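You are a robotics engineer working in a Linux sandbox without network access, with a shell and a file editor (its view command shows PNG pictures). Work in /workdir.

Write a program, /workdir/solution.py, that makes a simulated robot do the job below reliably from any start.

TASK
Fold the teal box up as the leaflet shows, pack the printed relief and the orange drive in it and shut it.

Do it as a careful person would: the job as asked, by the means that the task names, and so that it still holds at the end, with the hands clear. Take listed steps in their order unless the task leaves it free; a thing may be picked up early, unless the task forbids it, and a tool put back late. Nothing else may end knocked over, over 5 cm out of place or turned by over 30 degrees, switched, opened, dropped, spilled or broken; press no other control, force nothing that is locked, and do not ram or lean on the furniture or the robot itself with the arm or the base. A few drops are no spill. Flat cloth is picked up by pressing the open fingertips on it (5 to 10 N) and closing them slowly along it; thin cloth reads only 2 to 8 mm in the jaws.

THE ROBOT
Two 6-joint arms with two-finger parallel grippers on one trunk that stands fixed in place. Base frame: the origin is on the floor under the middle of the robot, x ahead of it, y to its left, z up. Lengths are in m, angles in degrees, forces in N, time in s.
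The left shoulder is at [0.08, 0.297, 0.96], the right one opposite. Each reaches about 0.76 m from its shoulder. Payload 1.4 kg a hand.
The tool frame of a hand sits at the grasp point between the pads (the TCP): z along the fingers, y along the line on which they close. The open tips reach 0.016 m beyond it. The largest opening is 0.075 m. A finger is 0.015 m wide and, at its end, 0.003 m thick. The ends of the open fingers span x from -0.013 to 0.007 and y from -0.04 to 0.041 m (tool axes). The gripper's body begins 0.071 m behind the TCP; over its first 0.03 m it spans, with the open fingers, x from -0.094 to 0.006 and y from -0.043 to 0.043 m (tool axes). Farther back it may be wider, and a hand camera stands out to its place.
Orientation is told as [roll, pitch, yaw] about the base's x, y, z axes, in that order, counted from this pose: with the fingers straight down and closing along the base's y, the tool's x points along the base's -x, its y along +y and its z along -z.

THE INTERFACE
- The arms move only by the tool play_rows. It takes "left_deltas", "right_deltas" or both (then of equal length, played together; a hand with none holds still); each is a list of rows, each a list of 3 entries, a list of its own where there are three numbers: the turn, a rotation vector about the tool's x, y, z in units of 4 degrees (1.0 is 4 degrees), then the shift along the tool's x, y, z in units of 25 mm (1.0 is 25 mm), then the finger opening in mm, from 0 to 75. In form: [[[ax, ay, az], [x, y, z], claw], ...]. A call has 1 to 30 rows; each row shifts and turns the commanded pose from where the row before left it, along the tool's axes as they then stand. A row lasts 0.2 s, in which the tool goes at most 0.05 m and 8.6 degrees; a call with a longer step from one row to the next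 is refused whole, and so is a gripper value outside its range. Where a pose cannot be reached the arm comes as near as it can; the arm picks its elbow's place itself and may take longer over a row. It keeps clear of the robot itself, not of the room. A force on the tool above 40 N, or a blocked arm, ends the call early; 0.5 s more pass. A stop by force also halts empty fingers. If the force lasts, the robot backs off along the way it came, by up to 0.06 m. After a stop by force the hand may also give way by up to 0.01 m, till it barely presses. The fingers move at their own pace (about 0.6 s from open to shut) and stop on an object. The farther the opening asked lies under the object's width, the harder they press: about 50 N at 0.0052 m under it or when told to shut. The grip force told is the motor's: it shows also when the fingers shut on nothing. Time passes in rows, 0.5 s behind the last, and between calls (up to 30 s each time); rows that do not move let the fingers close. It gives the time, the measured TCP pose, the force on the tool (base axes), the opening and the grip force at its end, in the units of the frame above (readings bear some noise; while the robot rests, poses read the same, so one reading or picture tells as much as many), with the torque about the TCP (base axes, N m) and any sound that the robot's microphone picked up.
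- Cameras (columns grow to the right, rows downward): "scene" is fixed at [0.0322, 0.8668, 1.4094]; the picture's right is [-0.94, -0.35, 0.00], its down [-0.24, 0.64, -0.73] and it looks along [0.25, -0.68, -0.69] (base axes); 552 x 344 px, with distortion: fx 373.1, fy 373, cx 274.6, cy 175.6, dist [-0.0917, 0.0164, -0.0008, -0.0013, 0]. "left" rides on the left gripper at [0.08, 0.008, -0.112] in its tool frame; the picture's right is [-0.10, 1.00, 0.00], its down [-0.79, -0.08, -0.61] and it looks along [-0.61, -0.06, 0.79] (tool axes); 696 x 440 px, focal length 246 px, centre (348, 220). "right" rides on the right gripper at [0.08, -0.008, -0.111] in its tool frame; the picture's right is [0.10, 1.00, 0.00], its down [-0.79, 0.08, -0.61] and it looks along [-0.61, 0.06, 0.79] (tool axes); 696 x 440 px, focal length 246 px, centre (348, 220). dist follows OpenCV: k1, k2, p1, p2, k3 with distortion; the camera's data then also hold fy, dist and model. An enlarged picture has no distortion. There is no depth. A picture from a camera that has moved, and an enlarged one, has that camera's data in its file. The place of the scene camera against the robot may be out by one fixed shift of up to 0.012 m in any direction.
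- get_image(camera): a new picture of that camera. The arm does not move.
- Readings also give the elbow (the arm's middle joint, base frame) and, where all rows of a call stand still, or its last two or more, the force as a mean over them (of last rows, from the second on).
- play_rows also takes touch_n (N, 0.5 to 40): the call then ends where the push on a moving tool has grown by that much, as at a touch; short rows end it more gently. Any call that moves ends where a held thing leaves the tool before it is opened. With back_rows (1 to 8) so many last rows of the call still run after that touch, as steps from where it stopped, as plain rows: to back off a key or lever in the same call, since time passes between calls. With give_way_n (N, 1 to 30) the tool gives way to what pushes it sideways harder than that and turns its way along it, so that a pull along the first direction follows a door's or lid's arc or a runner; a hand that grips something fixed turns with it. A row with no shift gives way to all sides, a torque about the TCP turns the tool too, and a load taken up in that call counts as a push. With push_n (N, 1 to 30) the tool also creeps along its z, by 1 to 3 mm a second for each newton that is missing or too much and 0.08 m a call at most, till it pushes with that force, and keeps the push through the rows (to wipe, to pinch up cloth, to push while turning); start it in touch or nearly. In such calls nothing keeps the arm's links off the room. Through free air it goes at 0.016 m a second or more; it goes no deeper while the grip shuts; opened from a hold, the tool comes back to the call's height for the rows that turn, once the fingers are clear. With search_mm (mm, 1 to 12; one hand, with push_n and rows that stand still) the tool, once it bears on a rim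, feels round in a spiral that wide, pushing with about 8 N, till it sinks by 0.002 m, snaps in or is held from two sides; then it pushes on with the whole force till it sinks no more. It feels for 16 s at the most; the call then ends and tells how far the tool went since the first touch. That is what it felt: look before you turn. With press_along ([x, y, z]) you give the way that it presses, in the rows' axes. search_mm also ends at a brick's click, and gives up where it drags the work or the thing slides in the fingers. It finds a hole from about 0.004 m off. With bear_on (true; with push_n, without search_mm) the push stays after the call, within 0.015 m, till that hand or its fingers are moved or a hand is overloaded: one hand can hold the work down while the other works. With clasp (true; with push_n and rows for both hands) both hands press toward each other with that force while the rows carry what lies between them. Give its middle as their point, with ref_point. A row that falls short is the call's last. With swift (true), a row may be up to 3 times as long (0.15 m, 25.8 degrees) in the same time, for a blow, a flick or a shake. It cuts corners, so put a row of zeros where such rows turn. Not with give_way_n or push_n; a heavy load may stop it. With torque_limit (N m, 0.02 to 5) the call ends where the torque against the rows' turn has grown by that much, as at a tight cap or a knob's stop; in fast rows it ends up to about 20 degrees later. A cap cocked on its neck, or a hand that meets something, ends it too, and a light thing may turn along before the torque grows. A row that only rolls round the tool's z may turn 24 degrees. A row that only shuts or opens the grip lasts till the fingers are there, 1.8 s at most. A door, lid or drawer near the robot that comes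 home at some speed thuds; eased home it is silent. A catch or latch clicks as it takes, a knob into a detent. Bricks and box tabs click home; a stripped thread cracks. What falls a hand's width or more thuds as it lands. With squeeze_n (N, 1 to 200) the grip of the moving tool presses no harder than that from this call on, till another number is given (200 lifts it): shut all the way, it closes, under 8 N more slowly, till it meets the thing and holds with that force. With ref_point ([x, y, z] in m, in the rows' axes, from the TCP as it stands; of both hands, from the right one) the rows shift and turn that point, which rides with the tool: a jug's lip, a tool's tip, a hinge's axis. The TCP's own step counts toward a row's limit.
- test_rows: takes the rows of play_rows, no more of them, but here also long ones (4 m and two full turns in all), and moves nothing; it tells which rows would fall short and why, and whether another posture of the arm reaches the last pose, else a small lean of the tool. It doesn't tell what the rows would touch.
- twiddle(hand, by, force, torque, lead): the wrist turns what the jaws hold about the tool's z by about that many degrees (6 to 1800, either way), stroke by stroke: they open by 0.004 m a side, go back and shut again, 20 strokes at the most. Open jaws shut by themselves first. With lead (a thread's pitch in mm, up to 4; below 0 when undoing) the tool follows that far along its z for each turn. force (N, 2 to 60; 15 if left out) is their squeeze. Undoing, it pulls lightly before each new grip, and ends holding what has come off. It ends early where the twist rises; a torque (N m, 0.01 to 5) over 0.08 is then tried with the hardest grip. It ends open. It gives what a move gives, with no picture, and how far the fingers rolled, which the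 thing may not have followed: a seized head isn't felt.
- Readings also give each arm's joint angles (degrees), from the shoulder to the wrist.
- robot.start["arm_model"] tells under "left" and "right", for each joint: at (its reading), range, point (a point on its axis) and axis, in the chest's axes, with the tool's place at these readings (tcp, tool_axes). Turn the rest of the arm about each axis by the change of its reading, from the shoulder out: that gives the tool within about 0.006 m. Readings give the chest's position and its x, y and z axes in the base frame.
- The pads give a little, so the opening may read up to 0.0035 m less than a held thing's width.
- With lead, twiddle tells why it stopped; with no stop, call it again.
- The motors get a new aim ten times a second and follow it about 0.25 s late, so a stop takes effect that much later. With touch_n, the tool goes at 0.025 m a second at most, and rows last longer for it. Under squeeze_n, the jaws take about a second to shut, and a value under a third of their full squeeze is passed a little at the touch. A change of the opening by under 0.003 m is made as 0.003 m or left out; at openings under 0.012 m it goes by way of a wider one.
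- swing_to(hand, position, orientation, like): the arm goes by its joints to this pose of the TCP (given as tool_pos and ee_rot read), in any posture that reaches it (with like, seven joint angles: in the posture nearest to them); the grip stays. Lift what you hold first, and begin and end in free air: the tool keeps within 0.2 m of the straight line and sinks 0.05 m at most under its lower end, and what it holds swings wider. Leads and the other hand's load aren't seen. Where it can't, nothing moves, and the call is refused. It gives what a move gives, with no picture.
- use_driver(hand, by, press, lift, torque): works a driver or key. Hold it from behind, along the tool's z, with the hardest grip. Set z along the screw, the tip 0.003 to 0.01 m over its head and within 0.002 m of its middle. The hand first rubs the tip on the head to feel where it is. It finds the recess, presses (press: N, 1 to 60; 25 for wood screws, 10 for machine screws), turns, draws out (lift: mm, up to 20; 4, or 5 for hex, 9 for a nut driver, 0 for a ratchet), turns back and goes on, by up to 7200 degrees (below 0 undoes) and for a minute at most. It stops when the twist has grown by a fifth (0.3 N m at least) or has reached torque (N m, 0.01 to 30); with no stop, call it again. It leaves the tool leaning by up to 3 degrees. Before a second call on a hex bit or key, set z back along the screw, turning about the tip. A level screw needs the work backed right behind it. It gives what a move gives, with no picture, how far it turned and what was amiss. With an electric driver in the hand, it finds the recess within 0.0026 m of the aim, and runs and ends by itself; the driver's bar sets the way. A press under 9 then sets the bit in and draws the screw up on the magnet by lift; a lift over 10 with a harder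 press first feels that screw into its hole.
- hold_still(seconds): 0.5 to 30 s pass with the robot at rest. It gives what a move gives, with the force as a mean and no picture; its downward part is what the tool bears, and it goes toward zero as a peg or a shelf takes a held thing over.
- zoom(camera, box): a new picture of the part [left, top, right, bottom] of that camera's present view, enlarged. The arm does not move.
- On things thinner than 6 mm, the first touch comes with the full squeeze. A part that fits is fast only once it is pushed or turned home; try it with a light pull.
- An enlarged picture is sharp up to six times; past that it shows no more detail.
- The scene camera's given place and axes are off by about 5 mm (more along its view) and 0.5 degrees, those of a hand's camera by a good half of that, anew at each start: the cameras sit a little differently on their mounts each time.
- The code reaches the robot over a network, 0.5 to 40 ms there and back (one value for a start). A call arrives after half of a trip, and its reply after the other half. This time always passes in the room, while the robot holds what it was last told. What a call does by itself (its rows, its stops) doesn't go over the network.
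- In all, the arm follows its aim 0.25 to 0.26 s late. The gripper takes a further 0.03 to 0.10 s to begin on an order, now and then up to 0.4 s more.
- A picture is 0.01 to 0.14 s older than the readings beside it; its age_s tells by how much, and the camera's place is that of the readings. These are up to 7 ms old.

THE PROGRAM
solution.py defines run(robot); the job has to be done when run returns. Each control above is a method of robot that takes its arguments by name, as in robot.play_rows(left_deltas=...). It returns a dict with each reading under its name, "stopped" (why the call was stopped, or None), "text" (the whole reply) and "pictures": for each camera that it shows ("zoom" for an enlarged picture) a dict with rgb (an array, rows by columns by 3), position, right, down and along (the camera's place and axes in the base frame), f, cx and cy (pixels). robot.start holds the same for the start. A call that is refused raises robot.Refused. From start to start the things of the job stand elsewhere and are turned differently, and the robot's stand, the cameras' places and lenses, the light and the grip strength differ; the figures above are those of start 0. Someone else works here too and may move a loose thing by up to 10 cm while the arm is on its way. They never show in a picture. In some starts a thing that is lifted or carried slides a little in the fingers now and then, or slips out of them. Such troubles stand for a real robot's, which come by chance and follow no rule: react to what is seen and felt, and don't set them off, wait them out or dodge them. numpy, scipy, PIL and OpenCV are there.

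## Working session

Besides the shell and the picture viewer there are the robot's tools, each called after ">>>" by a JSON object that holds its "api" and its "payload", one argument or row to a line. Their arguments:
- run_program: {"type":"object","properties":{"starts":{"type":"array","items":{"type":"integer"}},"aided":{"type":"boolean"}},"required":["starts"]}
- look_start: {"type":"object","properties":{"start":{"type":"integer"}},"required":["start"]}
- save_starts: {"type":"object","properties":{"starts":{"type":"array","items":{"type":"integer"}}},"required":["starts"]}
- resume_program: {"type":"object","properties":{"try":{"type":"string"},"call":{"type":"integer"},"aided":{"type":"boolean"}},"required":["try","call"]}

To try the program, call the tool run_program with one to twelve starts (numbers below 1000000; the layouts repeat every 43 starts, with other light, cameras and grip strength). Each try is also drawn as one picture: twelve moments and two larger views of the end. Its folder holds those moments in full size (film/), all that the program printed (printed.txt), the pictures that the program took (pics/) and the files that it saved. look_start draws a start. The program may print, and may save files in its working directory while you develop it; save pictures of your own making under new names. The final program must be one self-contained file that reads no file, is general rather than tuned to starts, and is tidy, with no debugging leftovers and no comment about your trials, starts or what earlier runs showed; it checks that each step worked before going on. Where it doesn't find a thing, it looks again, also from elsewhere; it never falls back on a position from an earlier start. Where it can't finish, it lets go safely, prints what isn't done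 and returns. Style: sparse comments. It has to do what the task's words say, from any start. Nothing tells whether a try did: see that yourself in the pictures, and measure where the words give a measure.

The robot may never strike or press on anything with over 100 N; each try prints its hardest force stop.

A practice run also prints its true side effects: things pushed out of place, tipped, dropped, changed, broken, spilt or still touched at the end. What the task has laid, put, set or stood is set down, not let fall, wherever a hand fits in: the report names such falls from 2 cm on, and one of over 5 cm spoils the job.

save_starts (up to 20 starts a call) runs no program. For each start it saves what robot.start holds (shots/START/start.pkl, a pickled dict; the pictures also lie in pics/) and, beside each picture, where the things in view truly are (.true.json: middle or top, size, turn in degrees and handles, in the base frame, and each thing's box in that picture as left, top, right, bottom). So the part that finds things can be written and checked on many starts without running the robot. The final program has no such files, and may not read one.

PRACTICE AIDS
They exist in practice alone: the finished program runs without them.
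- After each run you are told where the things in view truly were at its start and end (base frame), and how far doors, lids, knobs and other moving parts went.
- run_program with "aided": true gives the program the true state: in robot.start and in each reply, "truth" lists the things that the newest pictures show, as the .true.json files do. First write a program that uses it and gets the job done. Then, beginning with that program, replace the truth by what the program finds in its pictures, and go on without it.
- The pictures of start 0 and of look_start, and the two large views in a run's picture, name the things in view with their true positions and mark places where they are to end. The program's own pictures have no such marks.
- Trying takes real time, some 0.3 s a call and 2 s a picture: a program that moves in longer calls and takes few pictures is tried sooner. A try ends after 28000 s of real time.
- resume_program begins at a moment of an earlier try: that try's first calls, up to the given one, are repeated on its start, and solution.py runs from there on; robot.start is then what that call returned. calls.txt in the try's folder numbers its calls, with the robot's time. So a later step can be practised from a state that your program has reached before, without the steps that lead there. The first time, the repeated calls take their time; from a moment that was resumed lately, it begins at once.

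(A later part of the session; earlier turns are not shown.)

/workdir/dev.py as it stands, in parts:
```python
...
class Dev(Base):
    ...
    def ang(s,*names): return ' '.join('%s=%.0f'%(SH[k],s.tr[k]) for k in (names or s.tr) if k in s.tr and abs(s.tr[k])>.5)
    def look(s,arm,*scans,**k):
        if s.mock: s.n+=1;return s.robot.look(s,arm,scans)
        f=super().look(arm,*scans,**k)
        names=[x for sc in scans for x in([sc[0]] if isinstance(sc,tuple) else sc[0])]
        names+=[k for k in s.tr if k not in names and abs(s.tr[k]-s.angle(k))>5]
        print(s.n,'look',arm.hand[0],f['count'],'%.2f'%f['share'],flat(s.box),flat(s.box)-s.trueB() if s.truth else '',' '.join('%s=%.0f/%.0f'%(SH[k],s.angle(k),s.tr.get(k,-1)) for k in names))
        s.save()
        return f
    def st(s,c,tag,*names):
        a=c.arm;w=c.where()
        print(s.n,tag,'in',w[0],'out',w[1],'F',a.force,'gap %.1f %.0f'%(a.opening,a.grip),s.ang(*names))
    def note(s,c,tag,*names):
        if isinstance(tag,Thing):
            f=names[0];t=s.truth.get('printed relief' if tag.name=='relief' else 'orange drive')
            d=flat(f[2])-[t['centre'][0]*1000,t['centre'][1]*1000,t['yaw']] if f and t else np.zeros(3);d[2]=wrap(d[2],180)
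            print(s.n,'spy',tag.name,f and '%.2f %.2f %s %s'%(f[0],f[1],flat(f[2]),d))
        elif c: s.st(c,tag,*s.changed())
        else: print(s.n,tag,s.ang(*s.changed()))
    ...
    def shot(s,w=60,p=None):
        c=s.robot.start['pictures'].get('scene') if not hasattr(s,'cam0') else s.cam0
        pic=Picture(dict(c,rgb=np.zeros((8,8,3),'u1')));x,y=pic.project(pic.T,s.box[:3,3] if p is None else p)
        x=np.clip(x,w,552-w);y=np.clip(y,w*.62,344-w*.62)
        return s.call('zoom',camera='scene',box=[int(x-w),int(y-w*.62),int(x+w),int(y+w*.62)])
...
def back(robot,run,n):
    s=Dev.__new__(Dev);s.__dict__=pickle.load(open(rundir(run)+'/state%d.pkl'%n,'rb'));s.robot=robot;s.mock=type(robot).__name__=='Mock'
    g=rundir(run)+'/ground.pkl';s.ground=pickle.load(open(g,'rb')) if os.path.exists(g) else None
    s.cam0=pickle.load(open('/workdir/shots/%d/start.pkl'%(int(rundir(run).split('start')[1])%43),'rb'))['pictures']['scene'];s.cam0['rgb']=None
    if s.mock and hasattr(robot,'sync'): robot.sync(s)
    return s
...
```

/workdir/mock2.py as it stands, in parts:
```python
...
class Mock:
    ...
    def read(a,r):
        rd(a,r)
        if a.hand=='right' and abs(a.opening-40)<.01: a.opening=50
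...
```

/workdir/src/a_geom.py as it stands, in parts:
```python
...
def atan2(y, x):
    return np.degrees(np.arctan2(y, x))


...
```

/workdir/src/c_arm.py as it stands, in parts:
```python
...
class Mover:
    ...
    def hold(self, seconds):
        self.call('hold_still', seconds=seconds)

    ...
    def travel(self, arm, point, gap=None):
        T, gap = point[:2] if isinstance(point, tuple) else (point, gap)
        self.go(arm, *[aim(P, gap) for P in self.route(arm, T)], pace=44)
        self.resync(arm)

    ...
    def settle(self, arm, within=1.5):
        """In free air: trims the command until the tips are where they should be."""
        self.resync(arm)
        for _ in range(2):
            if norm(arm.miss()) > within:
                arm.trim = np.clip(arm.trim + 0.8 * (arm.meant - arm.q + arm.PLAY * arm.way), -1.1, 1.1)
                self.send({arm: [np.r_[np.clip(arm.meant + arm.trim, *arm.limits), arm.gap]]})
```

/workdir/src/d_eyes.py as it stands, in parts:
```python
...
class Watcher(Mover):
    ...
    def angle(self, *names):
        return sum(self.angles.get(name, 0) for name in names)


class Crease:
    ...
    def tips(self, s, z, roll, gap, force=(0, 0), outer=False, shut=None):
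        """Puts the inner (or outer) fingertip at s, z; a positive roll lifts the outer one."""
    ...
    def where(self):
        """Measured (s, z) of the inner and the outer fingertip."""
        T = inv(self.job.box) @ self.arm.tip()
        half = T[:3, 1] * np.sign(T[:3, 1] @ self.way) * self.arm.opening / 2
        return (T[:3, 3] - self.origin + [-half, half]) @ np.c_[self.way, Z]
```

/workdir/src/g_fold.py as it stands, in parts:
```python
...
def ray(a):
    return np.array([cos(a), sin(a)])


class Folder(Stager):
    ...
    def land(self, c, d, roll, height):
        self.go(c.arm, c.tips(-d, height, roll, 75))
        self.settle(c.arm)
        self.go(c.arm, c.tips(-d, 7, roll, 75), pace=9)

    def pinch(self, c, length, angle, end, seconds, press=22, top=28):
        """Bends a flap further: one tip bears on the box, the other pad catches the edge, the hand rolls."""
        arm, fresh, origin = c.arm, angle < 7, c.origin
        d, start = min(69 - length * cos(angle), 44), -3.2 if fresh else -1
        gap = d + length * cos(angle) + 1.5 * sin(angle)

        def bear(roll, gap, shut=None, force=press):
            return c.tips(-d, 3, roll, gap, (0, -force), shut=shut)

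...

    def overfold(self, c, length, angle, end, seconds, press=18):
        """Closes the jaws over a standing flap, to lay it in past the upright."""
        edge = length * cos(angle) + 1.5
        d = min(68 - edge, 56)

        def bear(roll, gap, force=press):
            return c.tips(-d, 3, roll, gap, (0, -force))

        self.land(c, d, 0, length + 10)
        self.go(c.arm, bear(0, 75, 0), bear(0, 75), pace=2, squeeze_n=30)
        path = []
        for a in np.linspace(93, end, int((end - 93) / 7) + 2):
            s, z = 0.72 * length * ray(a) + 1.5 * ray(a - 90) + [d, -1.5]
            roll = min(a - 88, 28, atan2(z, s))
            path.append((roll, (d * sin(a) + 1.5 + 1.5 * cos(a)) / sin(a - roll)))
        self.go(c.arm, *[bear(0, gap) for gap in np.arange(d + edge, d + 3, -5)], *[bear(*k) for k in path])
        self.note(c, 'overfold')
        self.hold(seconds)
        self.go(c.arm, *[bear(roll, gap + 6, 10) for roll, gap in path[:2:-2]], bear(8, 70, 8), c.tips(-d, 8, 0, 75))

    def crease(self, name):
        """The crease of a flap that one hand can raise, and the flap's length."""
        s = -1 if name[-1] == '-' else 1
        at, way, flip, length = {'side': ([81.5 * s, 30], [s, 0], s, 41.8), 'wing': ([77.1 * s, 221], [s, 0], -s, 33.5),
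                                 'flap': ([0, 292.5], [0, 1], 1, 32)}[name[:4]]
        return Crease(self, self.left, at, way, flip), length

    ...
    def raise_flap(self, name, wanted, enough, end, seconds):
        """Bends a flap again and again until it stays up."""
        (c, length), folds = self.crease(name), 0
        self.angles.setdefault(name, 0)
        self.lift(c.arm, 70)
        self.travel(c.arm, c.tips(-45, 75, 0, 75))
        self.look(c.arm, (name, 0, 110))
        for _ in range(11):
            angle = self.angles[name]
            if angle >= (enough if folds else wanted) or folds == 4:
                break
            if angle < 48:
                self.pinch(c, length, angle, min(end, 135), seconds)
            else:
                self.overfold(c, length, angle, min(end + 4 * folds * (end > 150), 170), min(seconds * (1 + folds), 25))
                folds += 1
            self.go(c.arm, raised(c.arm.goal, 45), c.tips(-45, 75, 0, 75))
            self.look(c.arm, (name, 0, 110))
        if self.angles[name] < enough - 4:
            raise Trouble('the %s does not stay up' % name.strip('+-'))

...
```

```bash
cd /workdir
for r in 027 039 045 046 047; do echo == $r; grep -h -E "1[3-9][0-9]" runs/${r}_*/printed.txt | cut -c1-170 | tail -7; done
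```

```text
== 027
135 in [42.6  3.6] out [72.2 19.9] roll 28.8 F [-0.8  1.3 23.8] gap 33.8 0.1 fw=1 rs=119 | box [0.364, 0.116, 0.741] -17.0
145 in [44.4  4.6] out [72.  18.8] roll 27.3 F [-0.9  1.  21.7] gap 31.0 1.5 fw=1 rs=126 | box [0.364, 0.116, 0.741] -17.0
155 in [44.6  4.9] out [70.1 15.8] roll 23.2 F [-2.1  0.6 22.1] gap 27.7 4.2 rs=135 rbe=-2 rfe=-2 | box [0.364, 0.116, 0.741] -17.0
165 in [49.7  4.9] out [74.  12.5] roll 17.4 F [-0.4  0.3 21. ] gap 25.5 4.4 rs=136 rbe=-3 rfe=-3 | box [0.364, 0.116, 0.741] -17.0
172 in [54.6  4.7] out [77.3  9.5] roll 12.0 F [-1.8  0.4 20.4] gap 23.2 4.2 rs=134 rbe=-1 rfe=-1 | box [0.364, 0.116, 0.741] -17.0
180 in [59.7  4.3] out [83.5  6.4] roll 5.0 F [-0.5 -0.1 22.9] gap 23.9 9.3 rs=97 rbe=-1 rfe=-1 | box [0.364, 0.116, 0.741] -17.0
== 039
over in [-35.6   2.6] out [-19.2  11.7] roll 29 F [ 4.7 -0.9  9.2] gap 18.8 0 rlw=150 
roll 41 118 in [-43.1   4.5] out [-14.8  19.3] roll 28 F [ 0.5 -0.6 15.8] gap 31.9 2 rs=131 rlw=75 
over in [-43.2   4.5] out [-15.1  19.3] roll 28 F [ 1.9  0.  17.4] gap 31.7 2 rs=132 rlw=75 
roll 64 49 in [-130.   76.] out [-79.4  79.4] roll 4 F [ 0.  -0.5 -0.5] gap 50.9 0 rs=71 rlw=75 
roll 64 49 in [-130.5   76.2] out [-79.9  78.7] roll 3 F [-0.1 -0.3 -0.2] gap 50.9 0 rs=71 rlw=75 
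roll 64 49 in [-134.4   84.7] out [-81.1  85.4] roll 1 F [-0.6  0.7 -0.4] gap 53.6 0 rs=71 rlw=75 
roll 64 49 in [-135.6   86.4] out [-82.2  85. ] roll -2 F [-0.7 -0.2  0. ] gap 53.6 0 rs=71 rlw=75 
== 045
over in [-44.8   4.7] out [-15.2  19.5] roll 27 F [-1.3  0.4 13.9] gap 33.1 4 rs=138 rbe=-7 rfe=-7 
== 046
clock: 137.5 left_tool_pos: [0.2931, 0.1876, 0.769] left_ee_rot: [3.6, 1.7, -104.0] left_wrist_force: [-0.4, -0.7, 1.2] left_torque: [0.01, 0.01, 0.01] left_finger_gap: 0
clock: 138.2 left_tool_pos: [0.291, 0.1856, 0.766] left_ee_rot: [3.4, 1.3, -103.6] left_wrist_force: [-0.4, 0.7, 0.2] left_torque: [-0.03, -0.01, -0.02] left_finger_gap: 
clock: 139.0 left_tool_pos: [0.291, 0.1876, 0.7623] left_ee_rot: [3.2, 1.4, -103.8] left_wrist_force: [0.1, -0.6, -1.0] left_torque: [0.01, 0.01, 0.01] left_finger_gap: 0
clock: 140.9 left_tool_pos: [0.2851, 0.1885, 0.7557] left_ee_rot: [1.4, 1.1, -104.5] left_wrist_force: [4.4, -1.7, 22.1] left_torque: [0.26, 0.61, 0.02] left_finger_gap: 
clock: 141.8 left_tool_pos: [0.2921, 0.1885, 0.7586] left_ee_rot: [2.8, 1.9, -104.5] left_wrist_force: [-0.1, -0.8, -0.5] left_torque: [-0.02, -0.02, -0.03] left_finger_g
clock: 144.6 left_tool_pos: [0.2815, 0.1905, 0.7661] left_ee_rot: [-1.5, 0.3, -103.5] left_wrist_force: [0.8, -0.7, -1.1] left_torque: [-0.01, 0.06, -0.01] left_finger_ga
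== 047
0.15 0.76 0 -90 0.226 | 0.15 0.72 0 -90 0.220 | 0.15 0.72 9 -90 0.214 | 0.15 0.72 -9 -90 0.223 | 0.15 0.76 0 0 0.170 | 0.15 0.76 0 90 0.330 | 0.15 0.82 0 -90 0.217 | 
0 0.76 0 -90 0.226 | 0 0.72 0 -90 0.223 | 0 0.72 9 -90 0.214 | 0 0.72 -9 -90 0.223 | 0 0.76 0 0 0.170 | 0 0.76 0 90 0.330 | 0 0.82 0 -90 0.220 | 
```

```bash
cd /workdir; python3 - <<'E'
p='src/g_fold.py';s=open(p).read()
old=s[s.index("    def pinch(self"):s.index("    def overfold(self")]
new='''    def let_go(self, c, d, roll):
        gap = c.arm.opening
        way = ((roll, 10, 20, 12), (roll, 20, 35, 10), (roll - 4, 65, 70, 8), (roll / 2, 75, 75, 6))
        self.go(c.arm, *[c.tips(-d, 3, r, min(gap + wide, 75), (0, -force), shut=min(gap + wider, 75)) for r, wide, wider, force in way],
                c.tips(-d, 4, 7, 75, (0, -2)), c.tips(-d, 12, 0, 75))

    def catch(self, c, length, press=24):
        """Lifts a flat flap by friction on its edge. The inner tip slides on the card all the while, which keeps up the squeeze."""
        arm, d, origin = c.arm, 69 - length, c.origin
        self.land(c, d, -2.5, 12)
        self.go(arm, *[c.tips(-d, 3, -2.5, 75, (0, -force)) for force in (0, 5, press)],
                *[c.tips(-d, 3, -2.5, 69, (0, -press), shut=gap) for gap in (71, 67, 64, 64)], pace=2, squeeze_n=30)
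        self.note(c, 'sq')
        c.origin, way = origin + (c.where()[1, 0] - length) * c.way + (c.where()[0, 1] - 3) * Z, []
        for k, roll in enumerate((1, 5, 8.5, 12, 16, 21, 27)):
            gap = 65 - 3.2 * k
            d = (gap - np.sqrt(length ** 2 - ((gap - length) * sin(roll) + 2.5) ** 2)) / cos(roll)
            way.append(c.tips(-d, 3, roll, gap, (-2, -press), shut=gap - 1))
        self.go(arm, *way)
        self.note(c, 'roll')
        self.let_go(c, d, roll)
        c.origin = origin

    def pinch(self, c, length, angle, end, seconds, press=22, top=28):
        """Bends a flap further: one tip bears on the box, the other pad gets under the edge, the hand rolls."""
        arm, origin, d = c.arm, c.origin, min(69 - length * cos(angle), 44)
        gap = d + length * cos(angle) + 1.5 * sin(angle)

        def bear(roll, gap, shut=None, force=press):
            return c.tips(-d, 3, roll, gap, (0, -force), shut=shut)

        self.land(c, d, -1, length * sin(angle) + 12)
        self.go(arm, bear(-1, 75, force=0), bear(-1, 75, force=5), bear(-1, 75), *[bear(-1, gap, gap - 8)] * 4, pace=2, squeeze_n=5)
        self.note(c, 'sq')
        c.origin = origin + (c.where()[0] + [d, -3]) @ [c.way, Z]
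        lever = d + np.clip(arm.opening - gap, -6, 6)
        height = length * sin(angle) - 1.5 - 1.5 * cos(angle) + arm.opening * sin(1)
        way = []
        for roll in (*np.linspace(2, top, 9), top):
            rise = min(lever * sin(roll) + height + 1.5 * cos(roll), 0.9 * length)
            gap = lever * cos(roll) + np.sqrt(length ** 2 - rise ** 2) + 1.5 * sin(angle) - 1 - 2.5 * roll / top
            way.append(bear(roll, min(gap, arm.opening), gap))
        self.go(arm, *way, squeeze_n=14)
        self.note(c, 'roll')
        if rise > 0.82 * length:
            last = (lever * sin(end) + 1.5) / sin(end - top) - 2
            self.go(arm, *[bear(top, g) for g in np.linspace(gap, min(last, gap), 7)], squeeze_n=20)
            self.note(c, 'over')
        self.hold(seconds if rise > 0.82 * length else 2)
        self.let_go(c, d, top)
        c.origin = origin

'''
s=s.replace(old,new)
s=s.replace('''            if angle < 48:
                self.pinch(''','''            if angle < 6:
                self.catch(c, length)
            elif angle < 48:
                self.pinch(''')
open(p,'w').write(s)
E
cat > solution.py <<'E'
import sys; sys.path.insert(0,'/workdir')
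from dev import *
def flatten(b,c,length,angle,end,press,pin):
    edge = length * cos(angle) + 1.5
    d = min(68 - edge, 56);G=('side+','back ear+','front ear+','front','back')
    def bear(roll, gap, force=press,out=0):
        T,g,W=c.tips(-d, 3, roll, gap, (0, -force))
        return T,g,W+c.tips(-d, 3, roll, gap,(0,0))[2]+aim(T,g,-out*Z,gap/2*np.sign(T[:3,1]@b.box[:3,:3]@c.way))[2]
    b.land(c, d, 0, length + 10)
    b.go(c.arm, bear(0, 75, 0), bear(0, 75), pace=2, squeeze_n=40)
    def at(a):
        s, z = 0.8 * length * ray(a) + 1.5 * ray(a - 90) + [d, -1.5]
        roll = min(a - 88, 28, atan2(z, s))
        return roll, (d * sin(a) + 1.5 + 1.5 * cos(a)) / sin(a - roll)
    b.go(c.arm, *[bear(0, gap) for gap in np.arange(d + edge, d + 3, -5)], *[bear(*at(a)) for a in (93,100,108,116,124,132)]);b.st(c,132,*G)
    for a,out in ((140,5),(148,10),(156,14),(164,16)):
        b.go(c.arm,bear(*at(a),pin,out));b.st(c,a,*G)
    b.shot();b.hold(8)
    b.go(c.arm,*[bear(at(a)[0],at(a)[1]+6,10) for a in (150,135,120,105)],bear(8,70,8),c.tips(-d,8,0,75),c.tips(-d,60,0,75))
    print(b.ang(*G))
def run(robot):
    b=back(robot,(82,10),141);a=b.left
    b.raise_flap('side+',50,50,130,2)
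    c,L=b.crease('side+');flatten(b,c,L,b.angle('side+'),165,20,16)
    for name in ('side-','wing+','wing-','flap'):
        c,L=b.crease(name)
        b.travel(a,c.tips(-45,75,0,75));b.look(a,('side+',0,120));b.catch(c,L);print(b.ang(name));b.go(a,c.tips(-45,75,0,75))
E
python3 mock2.py 10 | tail -1
```

```text
time 91 pics 6 cpu 1 {}
```

>>> {"api": "resume_program", "payload": {
  "try": "runs/082_start10",
  "call": 141,
  "aided": true
}}

```text
start 10: the program crashed; ended at 323 s after 47 calls; force stops 1, the hardest at 40 N; side effects: scan box is still touched; picture: runs/085_start10/film.png
truly, at the start (base frame, m): teal box middle [0.447, -0.016, 0.741], turned -27.0 degrees; printed relief middle [0.389, -0.267, 0.752], turned 79.0 degrees; teal box inside top [0.448, -0.014, 0.743], turned -27.0 degrees; orange drive middle [0.628, -0.201, 0.749], turned -34.0 degrees; teal box inner wall middle [0.376, -0.157, 0.741], turned to 0.0 degrees (shut 90.0, open 0.0); teal box wall top middle [0.387, -0.135, 0.741], turned to -0.0 degrees (shut 90.0, open 0.0); teal box front wall middle [0.398, -0.113, 0.741], turned to -0.0 degrees (shut 90.0, open 0.0); teal box left front ear middle [0.306, -0.068, 0.741], turned to -0.0 degrees (shut 90.0, open 0.0); teal box right front ear middle [0.489, -0.161, 0.741], turned to -0.0 degrees (shut 90.0, open 0.0); teal box left lid wing middle [0.46, 0.217, 0.741], turned to 0.0 degrees (shut 90.0, open 0.0); teal box left side middle [0.355, 0.03, 0.741], turned to 0.0 degrees (shut 90.0, open 0.0); teal box right side middle [0.539, -0.062, 0.741], turned to 0.0 degrees (shut 90.0, open 0.0); teal box left back ear middle [0.404, 0.126, 0.741], turned to 0.0 degrees (shut 90.0, open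 0.0); teal box lid flap middle [0.587, 0.261, 0.741], turned to 0.0 degrees (shut 90.0, open 0.0); teal box lid middle [0.542, 0.173, 0.741], turned to 0.0 degrees (shut 90.0, open 0.0); teal box back wall middle [0.496, 0.081, 0.741], turned to -0.0 degrees (shut 90.0, open 0.0)
truly, at the end (base frame, m): teal box middle [0.37, 0.138, 0.741], turned -8.0 degrees; printed relief middle [0.389, -0.267, 0.752], turned 79.0 degrees; teal box inside top [0.37, 0.14, 0.743], turned -8.0 degrees; orange drive middle [0.628, -0.201, 0.749], turned -34.0 degrees; teal box right side middle [0.472, 0.124, 0.742], turned to 1.9 degrees (shut 90.0, open 0.0); teal box right back ear middle [0.486, 0.231, 0.742], turned to 0.4 degrees (shut 90.0, open 0.0); teal box back wall middle [0.384, 0.245, 0.742], turned to 0.2 degrees (shut 90.0, open 0.0); teal box right front ear middle [0.457, 0.015, 0.742], turned to 0.3 degrees (shut 90.0, open 0.0); teal box front wall middle [0.356, 0.031, 0.742], turned to 0.7 degrees (shut 90.0, open 0.0); teal box right lid wing middle [0.491, 0.338, 0.742], turned to 0.3 degrees (shut 90.0, open 0.0); teal box wall top middle [0.352, 0.006, 0.742], turned to -0.1 degrees (shut 90.0, open 0.0); teal box left side middle [0.268, 0.152, 0.742], turned to 0.3 degrees (shut 90.0, open 0.0); teal box lid middle [0.398, 0.347, 0.742], turned to -0.3 degrees (shut 90.0, open 0.0); teal box inner wall middle [0.349, -0.018, 0.742], turned to -0.1 degrees (shut 90.0, open 0.0); teal box left back ear middle [0.282, 0.258, 0.742], turned to 0.3 degrees (shut 90.0, open 0.0); teal box left front ear middle [0.253, 0.042, 0.742], turned to 0.3 degrees (shut 90.0, open 0.0)
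truly, parts that move: teal box inner wall turns from 90 (shut) to 0 (open) degrees: 0 at the start, -0.1 to 0 on the way, -0.1 at the end; teal box wall top turns from 90 (shut) to 0 (open) degrees: -0 at the start, -0.1 to -0 on the way, -0.1 at the end; teal box front wall turns from 90 (shut) to 0 (open) degrees: -0 at the start, -0 to 1.2 on the way, 0.7 at the end; teal box left front ear turns from 90 (shut) to 0 (open) degrees: -0 at the start, -0 to 0.3 on the way, 0.3 at the end; teal box right front ear turns from 90 (shut) to 0 (open) degrees: -0 at the start, -0 to 0.4 on the way, 0.3 at the end; teal box left lid wing turns from 90 (shut) to 0 (open) degrees: 0 at the start, 0 to 0 on the way, 0 at the end; teal box left side turns from 90 (shut) to 0 (open) degrees: 0 at the start, 0 to 0.4 on the way, 0.3 at the end; teal box right side turns from 90 (shut) to 0 (open) degrees: 0 at the start, 0 to 1.9 on the way, 1.9 at the end
141 >> raise_flap side+ t=261
144 look l 238 0.92 [374.5 136.6  -7.2] [ 3.5 -1.4 -0.2] s+=1/0
149 sq in [-20.7   3.3] out [45.7  1.3] F [-2.3  0.8 23.1] gap 66.4 12 
150 roll in [-16.4   3.3] out [23.9 21.1] F [-2.1 -2.4 20.8] gap 44.0 0 
153 look l 241 0.91 [376.4 135.6  -7.4] [ 3.4 -2.4 -0.4] s+=0/0
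158 sq in [-20.8   2.9] out [45.7  0.8] F [-1.4  0.4 23.6] gap 66.6 15 
159 roll in [-15.    2.8] out [24.5 21. ] F [-1.  0. 19.] gap 43.5 0 
162 look l 228 0.92 [377.  135.5  -7.6] [ 4.  -2.5 -0.6] s+=0/0
168 sq in [-23.4   2.3] out [44.5  0.3] F [ 0.5  0.6 25. ] gap 67.9 22 
169 roll in [-19.6   3.4] out [21.2 21.7] F [-1.7 -0.7 21. ] gap 44.7 0 
172 look l 227 0.92 [378.4 136.   -7.6] [ 3.4 -2.  -0.6] s+=0/0
177 sq in [-23.3   2.1] out [43.1  0.2] F [ 0.   0.9 24.2] gap 66.4 16 
178 roll in [-14.5   2.8] out [25.  21.5] F [-0.6  0.6 19.3] gap 43.7 0 
181 look l 240 0.94 [376.6 135.3  -7.8] [ 3.6 -2.7 -0.8] s+=1/2
187 sq in [-21.9   2.8] out [44.4  0.6] F [-1.5 -0.3 23.5] gap 66.4 12 
188 STOP stopped in row 5 (left hand): the force on the tool passed its limit at 40 N (the readings are from after the stop); the commanded pose is now the measured one
Traceback (most recent call last):
  File "solution.py", line 23, in run
    b.raise_flap('side+',50,50,130,2)
    ~~~~~~~~~~~~^^^^^^^^^^^^^^^^^^^^^
  File "/workdir/dev.py", line 60, in f
    r=getattr(Base,name)(s,*a,**k)
  File "/workdir/src/g_fold.py", line 121, in raise_flap
    self.catch(c, length)
    ~~~~~~~~~~^^^^^^^^^^^
  File "/workdir/src/g_fold.py", line 43, in catch
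    self.go(arm, *way)
    ~~~~~~~^^^^^^^^^^^
  File "/workdir/src/c_arm.py", line 224, in go
    self.send({arm: plan}, **options)
    ~~~~~~~~~^^^^^^^^^^^^^^^^^^^^^^^^
  File "/workdir/src/c_arm.py", line 211, in send
    raise Stopped('a move was cut short: %s' % (reply.get('stopped') or 'out of reach'))
c_arm.Stopped: a move was cut short: stopped in row 5 (left hand): the force on the tool passed its limit at 40 N (the readings are from after the stop); the commanded pose is now the measured one
```

```bash
cd /workdir; cat > solution.py <<'E'
import sys; sys.path.insert(0,'/workdir')
from dev import *
def run(robot):
    b=back(robot,(82,10),141);a=b.left
    for name,press,lat,step in (('side+',22,0,3.2),('side+',22,-5,3.2),('side-',22,0,3.2),('wing+',22,0,3.2)):
        c,L=b.crease(name);d=69-L
        def p(tag):
            w=c.where();print('%s %.1f|%.1f,%.1f g%.1f/%.0f F%.0f th%.1f'%(tag,w[0,0],*w[1],a.opening,a.grip,a.force[2],b.tr.get(name,-9)),end='; ')
        b.travel(a,c.tips(-45,75,0,75));b.look(a)
        if b.tr[name]>4: continue
        print(name,press,lat)
        b.land(c,d,-2.5,12)
        b.go(a, *[c.tips(-d, 3, -2.5, 75, (0, -force)) for force in (0, 5, press)],*[c.tips(-d, 3, -2.5, 69, (0, -press), shut=gap) for gap in (71, 67, 64, 64)], pace=2, squeeze_n=200);p('sq')
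        c.origin=c.origin + (c.where()[1, 0] - L) * c.way + (c.where()[0, 1] - 3) * Z
        for k, roll in enumerate((2, 4.5, 7, 9.5, 12, 16, 21)):
            gap = 65 - step * k
            d = (gap - np.sqrt(L ** 2 - ((gap - L) * sin(roll) + 2.5) ** 2)) / cos(roll)
            b.go(a,c.tips(-d, 3, roll, gap, (lat, -press), shut=gap - 1));p(roll)
            if roll>4 and b.tr[name]<roll*.7: break
        print()
        b.go(a,c.tips(-d,3,roll,gap,(0,-12),shut=70),c.tips(-d,3,roll/2,75,(0,-6)),c.tips(-d,12,0,75),c.tips(-45,75,0,75))
E
python3 mock2.py 10 | tail -1
```

```text
time 45 pics 4 cpu 0 {}
```

>>> {"api": "resume_program", "payload": {
  "try": "runs/082_start10",
  "call": 141,
  "aided": true
}}

```text
start 10: the program ran to its end; ended at 317 s after 45 calls; force stops 0; side effects: none; picture: runs/086_start10/film.png
truly, at the start (base frame, m): teal box middle [0.447, -0.016, 0.741], turned -27.0 degrees; printed relief middle [0.389, -0.267, 0.752], turned 79.0 degrees; teal box inside top [0.448, -0.014, 0.743], turned -27.0 degrees; orange drive middle [0.628, -0.201, 0.749], turned -34.0 degrees; teal box inner wall middle [0.376, -0.157, 0.741], turned to 0.0 degrees (shut 90.0, open 0.0); teal box wall top middle [0.387, -0.135, 0.741], turned to -0.0 degrees (shut 90.0, open 0.0); teal box front wall middle [0.398, -0.113, 0.741], turned to -0.0 degrees (shut 90.0, open 0.0); teal box left front ear middle [0.306, -0.068, 0.741], turned to -0.0 degrees (shut 90.0, open 0.0); teal box right front ear middle [0.489, -0.161, 0.741], turned to -0.0 degrees (shut 90.0, open 0.0); teal box left lid wing middle [0.46, 0.217, 0.741], turned to 0.0 degrees (shut 90.0, open 0.0); teal box left side middle [0.355, 0.03, 0.741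], turned to 0.0 degrees (shut 90.0, open 0.0); teal box right side middle [0.539, -0.062, 0.741], turned to 0.0 degrees (shut 90.0, open 0.0); teal box left back ear middle [0.404, 0.126, 0.741], turned to 0.0 degrees (shut 90.0, open 0.0); teal box lid flap middle [0.587, 0.261, 0.741], turned to 0.0 degrees (shut 90.0, open 0.0); teal box lid middle [0.542, 0.173, 0.741], turned to 0.0 degrees (shut 90.0, open 0.0); teal box back wall middle [0.496, 0.081, 0.741], turned to -0.0 degrees (shut 90.0, open 0.0)
truly, at the end (base frame, m): teal box middle [0.366, 0.139, 0.742], turned -7.0 degrees; printed relief middle [0.389, -0.267, 0.752], turned 79.0 degrees; teal box inside top [0.366, 0.14, 0.743], turned -7.0 degrees; orange drive middle [0.628, -0.201, 0.749], turned -34.0 degrees; teal box right lid wing middle [0.486, 0.339, 0.742], turned to 0.9 degrees (shut 90.0, open 0.0); teal box lid middle [0.393, 0.348, 0.741], turned to 0.2 degrees (shut 90.0, open 0.0); teal box lid flap middle [0.405, 0.446, 0.742], turned to 0.3 degrees (shut 90.0, open 0.0); teal box right back ear middle [0.482, 0.232, 0.742], turned to 0.3 degrees (shut 90.0, open 0.0); teal box back wall middle [0.38, 0.246, 0.742], turned to -0.3 degrees (shut 90.0, open 0.0); teal box left lid wing middle [0.3, 0.363, 0.742], turned to 0.5 degrees (shut 90.0, open 0.0); teal box left back ear middle [0.278, 0.258, 0.742], turned to 0.3 degrees (shut 90.0, open 0.0); teal box right side middle [0.468, 0.126, 0.742], turned to 0.3 degrees (shut 90.0, open 0.0); teal box left side middle [0.264, 0.152, 0.742], turned to 0.6 degrees (shut 90.0, open 0.0); teal box right front ear middle [0.454, 0.016, 0.742], turned to 0.2 degrees (shut 90.0, open 0.0); teal box front wall middle [0.352, 0.031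, 0.742], turned to 0.6 degrees (shut 90.0, open 0.0); leaflet middle [0.761, 0.113, 0.873], turned -96.0 degrees
truly, parts that move: teal box inner wall turns from 90 (shut) to 0 (open) degrees: 0 at the start, 0 to 0 on the way, -0 at the end; teal box wall top turns from 90 (shut) to 0 (open) degrees: -0 at the start, -0 to -0 on the way, -0 at the end; teal box front wall turns from 90 (shut) to 0 (open) degrees: -0 at the start, -0 to 0.7 on the way, 0.6 at the end; teal box left front ear turns from 90 (shut) to 0 (open) degrees: -0 at the start, -0 to 0.3 on the way, 0.3 at the end; teal box right front ear turns from 90 (shut) to 0 (open) degrees: -0 at the start, -0 to 0.2 on the way, 0.2 at the end; teal box left lid wing turns from 90 (shut) to 0 (open) degrees: 0 at the start, 0 to 0.5 on the way, 0.5 at the end; teal box left side turns from 90 (shut) to 0 (open) degrees: 0 at the start, 0 to 0.6 on the way, 0.6 at the end; teal box right side turns from 90 (shut) to 0 (open) degrees: 0 at the start, 0 to 11.3 on the way, 0.3 at the end
143 look l 237 0.92 [374.4 136.2  -7.2] [ 3.4 -1.8 -0.2] 
side+ 22 0
sq -20.1|46.2,1.2 g66.4/12 F21 th0.4; 2 -24.6|41.6,4.3 g66.2/11 F22 th5.3; 4.5 -22.3|40.7,7.0 g63.1/12 F22 th8.7; 7 -18.5|39.3,9.0 g58.1/6 F23 th9.7; 9.5 -17.7|35.7,10.9 g53.9/0 F23 th0.4; 
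155 look l 237 0.92 [374.7 134.9  -7.7] [ 3.7 -3.1 -0.7] 
side+ 22 -5
sq -21.5|44.6,-0.4 g66.1/10 F22 th0.2; 2 -26.6|39.3,3.8 g65.9/9 F21 th5.5; 4.5 -24.7|37.6,6.1 g62.4/8 F21 th8.4; 7 -22.5|36.5,7.9 g59.2/10 F20 th11.3; 9.5 -20.1|33.3,9.5 g53.8/0 F18 th0.3; 
167 look l 200 1.00 [369.8 135.8  -7.7] [ 2.8 -3.2 -0.7] 
side- 22 0
sq -21.2|42.6,-0.3 g63.8/0 F19 th0.2; 2 -22.4|41.1,5.7 g63.6/0 F23 th0.4; 4.5 -22.2|38.0,7.7 g60.3/0 F21 th0.4; 
178 look l 132 0.92 [369.1 138.6  -8. ] [ 3.1 -0.4 -0. ] 
wing+ 22 0
sq -30.2|35.8,-0.6 g66.1/13 F21 th1.5; 2 -33.0|32.9,5.4 g65.9/11 F21 th8.2; 4.5 -29.6|31.0,7.9 g60.8/0 F23 th0.9;
```

```bash
cd /workdir
cat > solution.py <<'E'
import sys; sys.path.insert(0,'/workdir')
from dev import *
def run(robot):
    b=back(robot,(82,10),141);a=b.left
    for name,press,S in (('side+',18,22),('side-',18,22),('wing+',18,22),('wing-',15,18),('flap',18,26)):
        c,L=b.crease(name);d=9;r0=-2.3
        def p(tag):
            w=c.where();print('%s %.1f,%.1f|%.1f g%.1f/%.0f F%.0f th%.1f'%(tag,*w[0],w[1,1],a.opening,a.grip,a.force[2],b.tr.get(name,-9)),end='; ')
        b.travel(a,c.tips(-45,75,0,75));b.look(a,*[(k,0,40) for k in ('side+','side-','wing+','wing-') if b.tr.get(k,0)>3 and k not in b.angles])
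        print(name,press,S)
        g=L+d+7
        b.go(a,c.tips(-d,12,r0,g));b.settle(a);b.go(a,c.tips(-d,7,r0,g),pace=9)
        b.go(a, *[c.tips(-d, 3, r0, g, (0, -force)) for force in (0, 5, press)],pace=2);p('on')
        b.go(a,*[c.tips(0, 2.5, r0, L, (0, -press), shut=L-10)]*4, squeeze_n=S);p('sq')
        g=a.opening;s0=c.where()[0]
        if g>L-7:
          for roll in (8,16,24,32):
            b.go(a,c.tips(*s0, roll, g, (0, -press), shut=L-10));p(roll)
            if b.tr[name]<roll*.5: break
        else: roll=0
        print()
        b.go(a,c.tips(*s0,roll,g,(0,-10),shut=g+12),c.tips(s0[0]-3,3,roll/2,g+20,(0,-4)),c.tips(-d,12,0,70),c.tips(-45,75,0,75));print(b.ang(name))
E
python3 mock2.py 10 | tail -1
```

```text
time 50 pics 5 cpu 1 {}
```

>>> {"api": "resume_program", "payload": {
  "try": "runs/082_start10",
  "call": 141,
  "aided": true
}}

```text
start 10: the program ran to its end; ended at 337 s after 60 calls; force stops 0; side effects: none; picture: runs/087_start10/film.png
truly, at the start (base frame, m): teal box middle [0.447, -0.016, 0.741], turned -27.0 degrees; printed relief middle [0.389, -0.267, 0.752], turned 79.0 degrees; teal box inside top [0.448, -0.014, 0.743], turned -27.0 degrees; orange drive middle [0.628, -0.201, 0.749], turned -34.0 degrees; teal box inner wall middle [0.376, -0.157, 0.741], turned to 0.0 degrees (shut 90.0, open 0.0); teal box wall top middle [0.387, -0.135, 0.741], turned to -0.0 degrees (shut 90.0, open 0.0); teal box front wall middle [0.398, -0.113, 0.741], turned to -0.0 degrees (shut 90.0, open 0.0); teal box left front ear middle [0.306, -0.068, 0.741], turned to -0.0 degrees (shut 90.0, open 0.0); teal box right front ear middle [0.489, -0.161, 0.741], turned to -0.0 degrees (shut 90.0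, open 0.0); teal box left lid wing middle [0.46, 0.217, 0.741], turned to 0.0 degrees (shut 90.0, open 0.0); teal box left side middle [0.355, 0.03, 0.741], turned to 0.0 degrees (shut 90.0, open 0.0); teal box right side middle [0.539, -0.062, 0.741], turned to 0.0 degrees (shut 90.0, open 0.0); teal box left back ear middle [0.404, 0.126, 0.741], turned to 0.0 degrees (shut 90.0, open 0.0); teal box lid flap middle [0.587, 0.261, 0.741], turned to 0.0 degrees (shut 90.0, open 0.0); teal box lid middle [0.542, 0.173, 0.741], turned to 0.0 degrees (shut 90.0, open 0.0); teal box back wall middle [0.496, 0.081, 0.741], turned to -0.0 degrees (shut 90.0, open 0.0)
truly, at the end (base frame, m): teal box middle [0.37, 0.133, 0.742], turned -7.0 degrees; printed relief middle [0.389, -0.267, 0.752], turned 79.0 degrees; teal box inside top [0.371, 0.135, 0.743], turned -7.0 degrees; orange drive middle [0.628, -0.201, 0.749], turned -34.0 degrees; teal box lid flap middle [0.409, 0.44, 0.744], turned to 9.5 degrees (shut 90.0, open 0.0); teal box lid middle [0.397, 0.343, 0.741], turned to 0.0 degrees (shut 90.0, open 0.0); teal box left lid wing middle [0.304, 0.357, 0.742], turned to 0.2 degrees (shut 90.0, open 0.0); teal box right lid wing middle [0.49, 0.334, 0.742], turned to 0.2 degrees (shut 90.0, open 0.0); teal box back wall middle [0.384, 0.241, 0.742], turned to -0.0 degrees (shut 90.0, open 0.0); teal box left back ear middle [0.282, 0.253, 0.746], turned to 0.1 degrees (shut 90.0, open 0.0); teal box right back ear middle [0.486, 0.227, 0.744], turned to 0.4 degrees (shut 90.0, open 0.0); teal box left side middle [0.268, 0.146, 0.746], turned to 11.6 degrees (shut 90.0, open 0.0); teal box right side middle [0.473, 0.121, 0.744], turned to 6.0 degrees (shut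 90.0, open 0.0); teal box front wall middle [0.357, 0.026, 0.742], turned to 0.2 degrees (shut 90.0, open 0.0); teal box left front ear middle [0.255, 0.037, 0.746], turned to -0.0 degrees (shut 90.0, open 0.0); teal box right front ear middle [0.459, 0.011, 0.744], turned to -0.0 degrees (shut 90.0, open 0.0)
truly, parts that move: teal box inner wall turns from 90 (shut) to 0 (open) degrees: 0 at the start, 0 to 0 on the way, -0 at the end; teal box wall top turns from 90 (shut) to 0 (open) degrees: -0 at the start, -0 to -0 on the way, 0 at the end; teal box front wall turns from 90 (shut) to 0 (open) degrees: -0 at the start, -0 to 0.3 on the way, 0.2 at the end; teal box left front ear turns from 90 (shut) to 0 (open) degrees: -0 at the start, -0 to -0 on the way, -0 at the end; teal box right front ear turns from 90 (shut) to 0 (open) degrees: -0 at the start, -0 to -0 on the way, -0 at the end; teal box left lid wing turns from 90 (shut) to 0 (open) degrees: 0 at the start, 0 to 12.6 on the way, 0.2 at the end; teal box left side turns from 90 (shut) to 0 (open) degrees: 0 at the start, 0 to 34.8 on the way, 11.6 at the end; teal box right side turns from 90 (shut) to 0 (open) degrees: 0 at the start, 0 to 17.7 on the way, 6 at the end
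143 look l 237 0.92 [374.4 136.2  -7.2] [ 3.4 -1.8 -0.2] 
side+ 18 22
on -5.2,2.9|1.1 g58.1/1 F18 th0.5; sq 0.0,2.4|0.6 g45.6/13 F17 th0.8; 8 3.5,3.3|8.9 g42.1/10 F18 th11.2; 16 5.6,3.2|14.1 g39.8/17 F18 th17.7; 24 5.9,2.9|15.4 g31.5/0 F16 th6.0; 
s+=6
155 look l 197 0.98 [373.6 136.2  -7.4] [ 2.6 -2.8 -0.4] 
side- 18 22
on -6.3,1.0|-0.4 g56.8/0 F18 th0.1; sq -3.7,1.0|-1.1 g45.1/13 F16 th0.4; 8 0.5,1.6|7.7 g40.5/15 F18 th12.0; 16 1.3,1.5|12.9 g39.8/17 F20 th19.0; 24 1.4,2.4|19.0 g39.5/17 F20 th26.9; 32 1.2,3.2|24.4 g39.3/18 F19 th34.8; 
s-=12
168 look l 126 0.89 [375.2 139.   -7.4] [ 3.2  0.  -0.4] s-=0/12
wing+ 18 22
on -4.5,1.5|-0.1 g49.7/1 F18 th0.3; sq -2.8,1.3|-0.8 g38.6/15 F18 th0.5; 8 0.7,2.0|6.7 g35.0/12 F18 th12.4; 16 4.6,2.0|9.3 g26.3/0 F19 th0.2; 

179 look l 139 0.96 [372.4 139.   -6.6] [ 2.4  1.  -0.6] s-=0/12
wing- 15 18
on -8.8,0.2|-1.2 g49.6/0 F13 th0.5; sq -2.5,-0.0|-1.5 g36.1/8 F11 th1.4; 8 0.8,0.8|5.6 g32.1/15 F18 th12.6; 16 2.1,0.5|7.7 g25.5/0 F15 th0.1; 

190 look l 221 0.88 [374.3 138.7  -7.3] [ 4.3  0.7 -0.3] s-=0/12
flap 18 26
on -10.2,1.2|-0.6 g49.7/0 F17 th0.2; sq 2.3,1.6|0.5 g29.5/17 F18 th3.1; 8 2.3,2.2|6.0 g28.8/23 F19 th12.5; 16 2.0,2.6|10.4 g28.8/23 F20 th20.3; 24 1.5,3.5|14.8 g28.7/22 F17 th27.7; 32 1.5,4.1|19.3 g28.7/22 F21 th35.9; 
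fla=10
```

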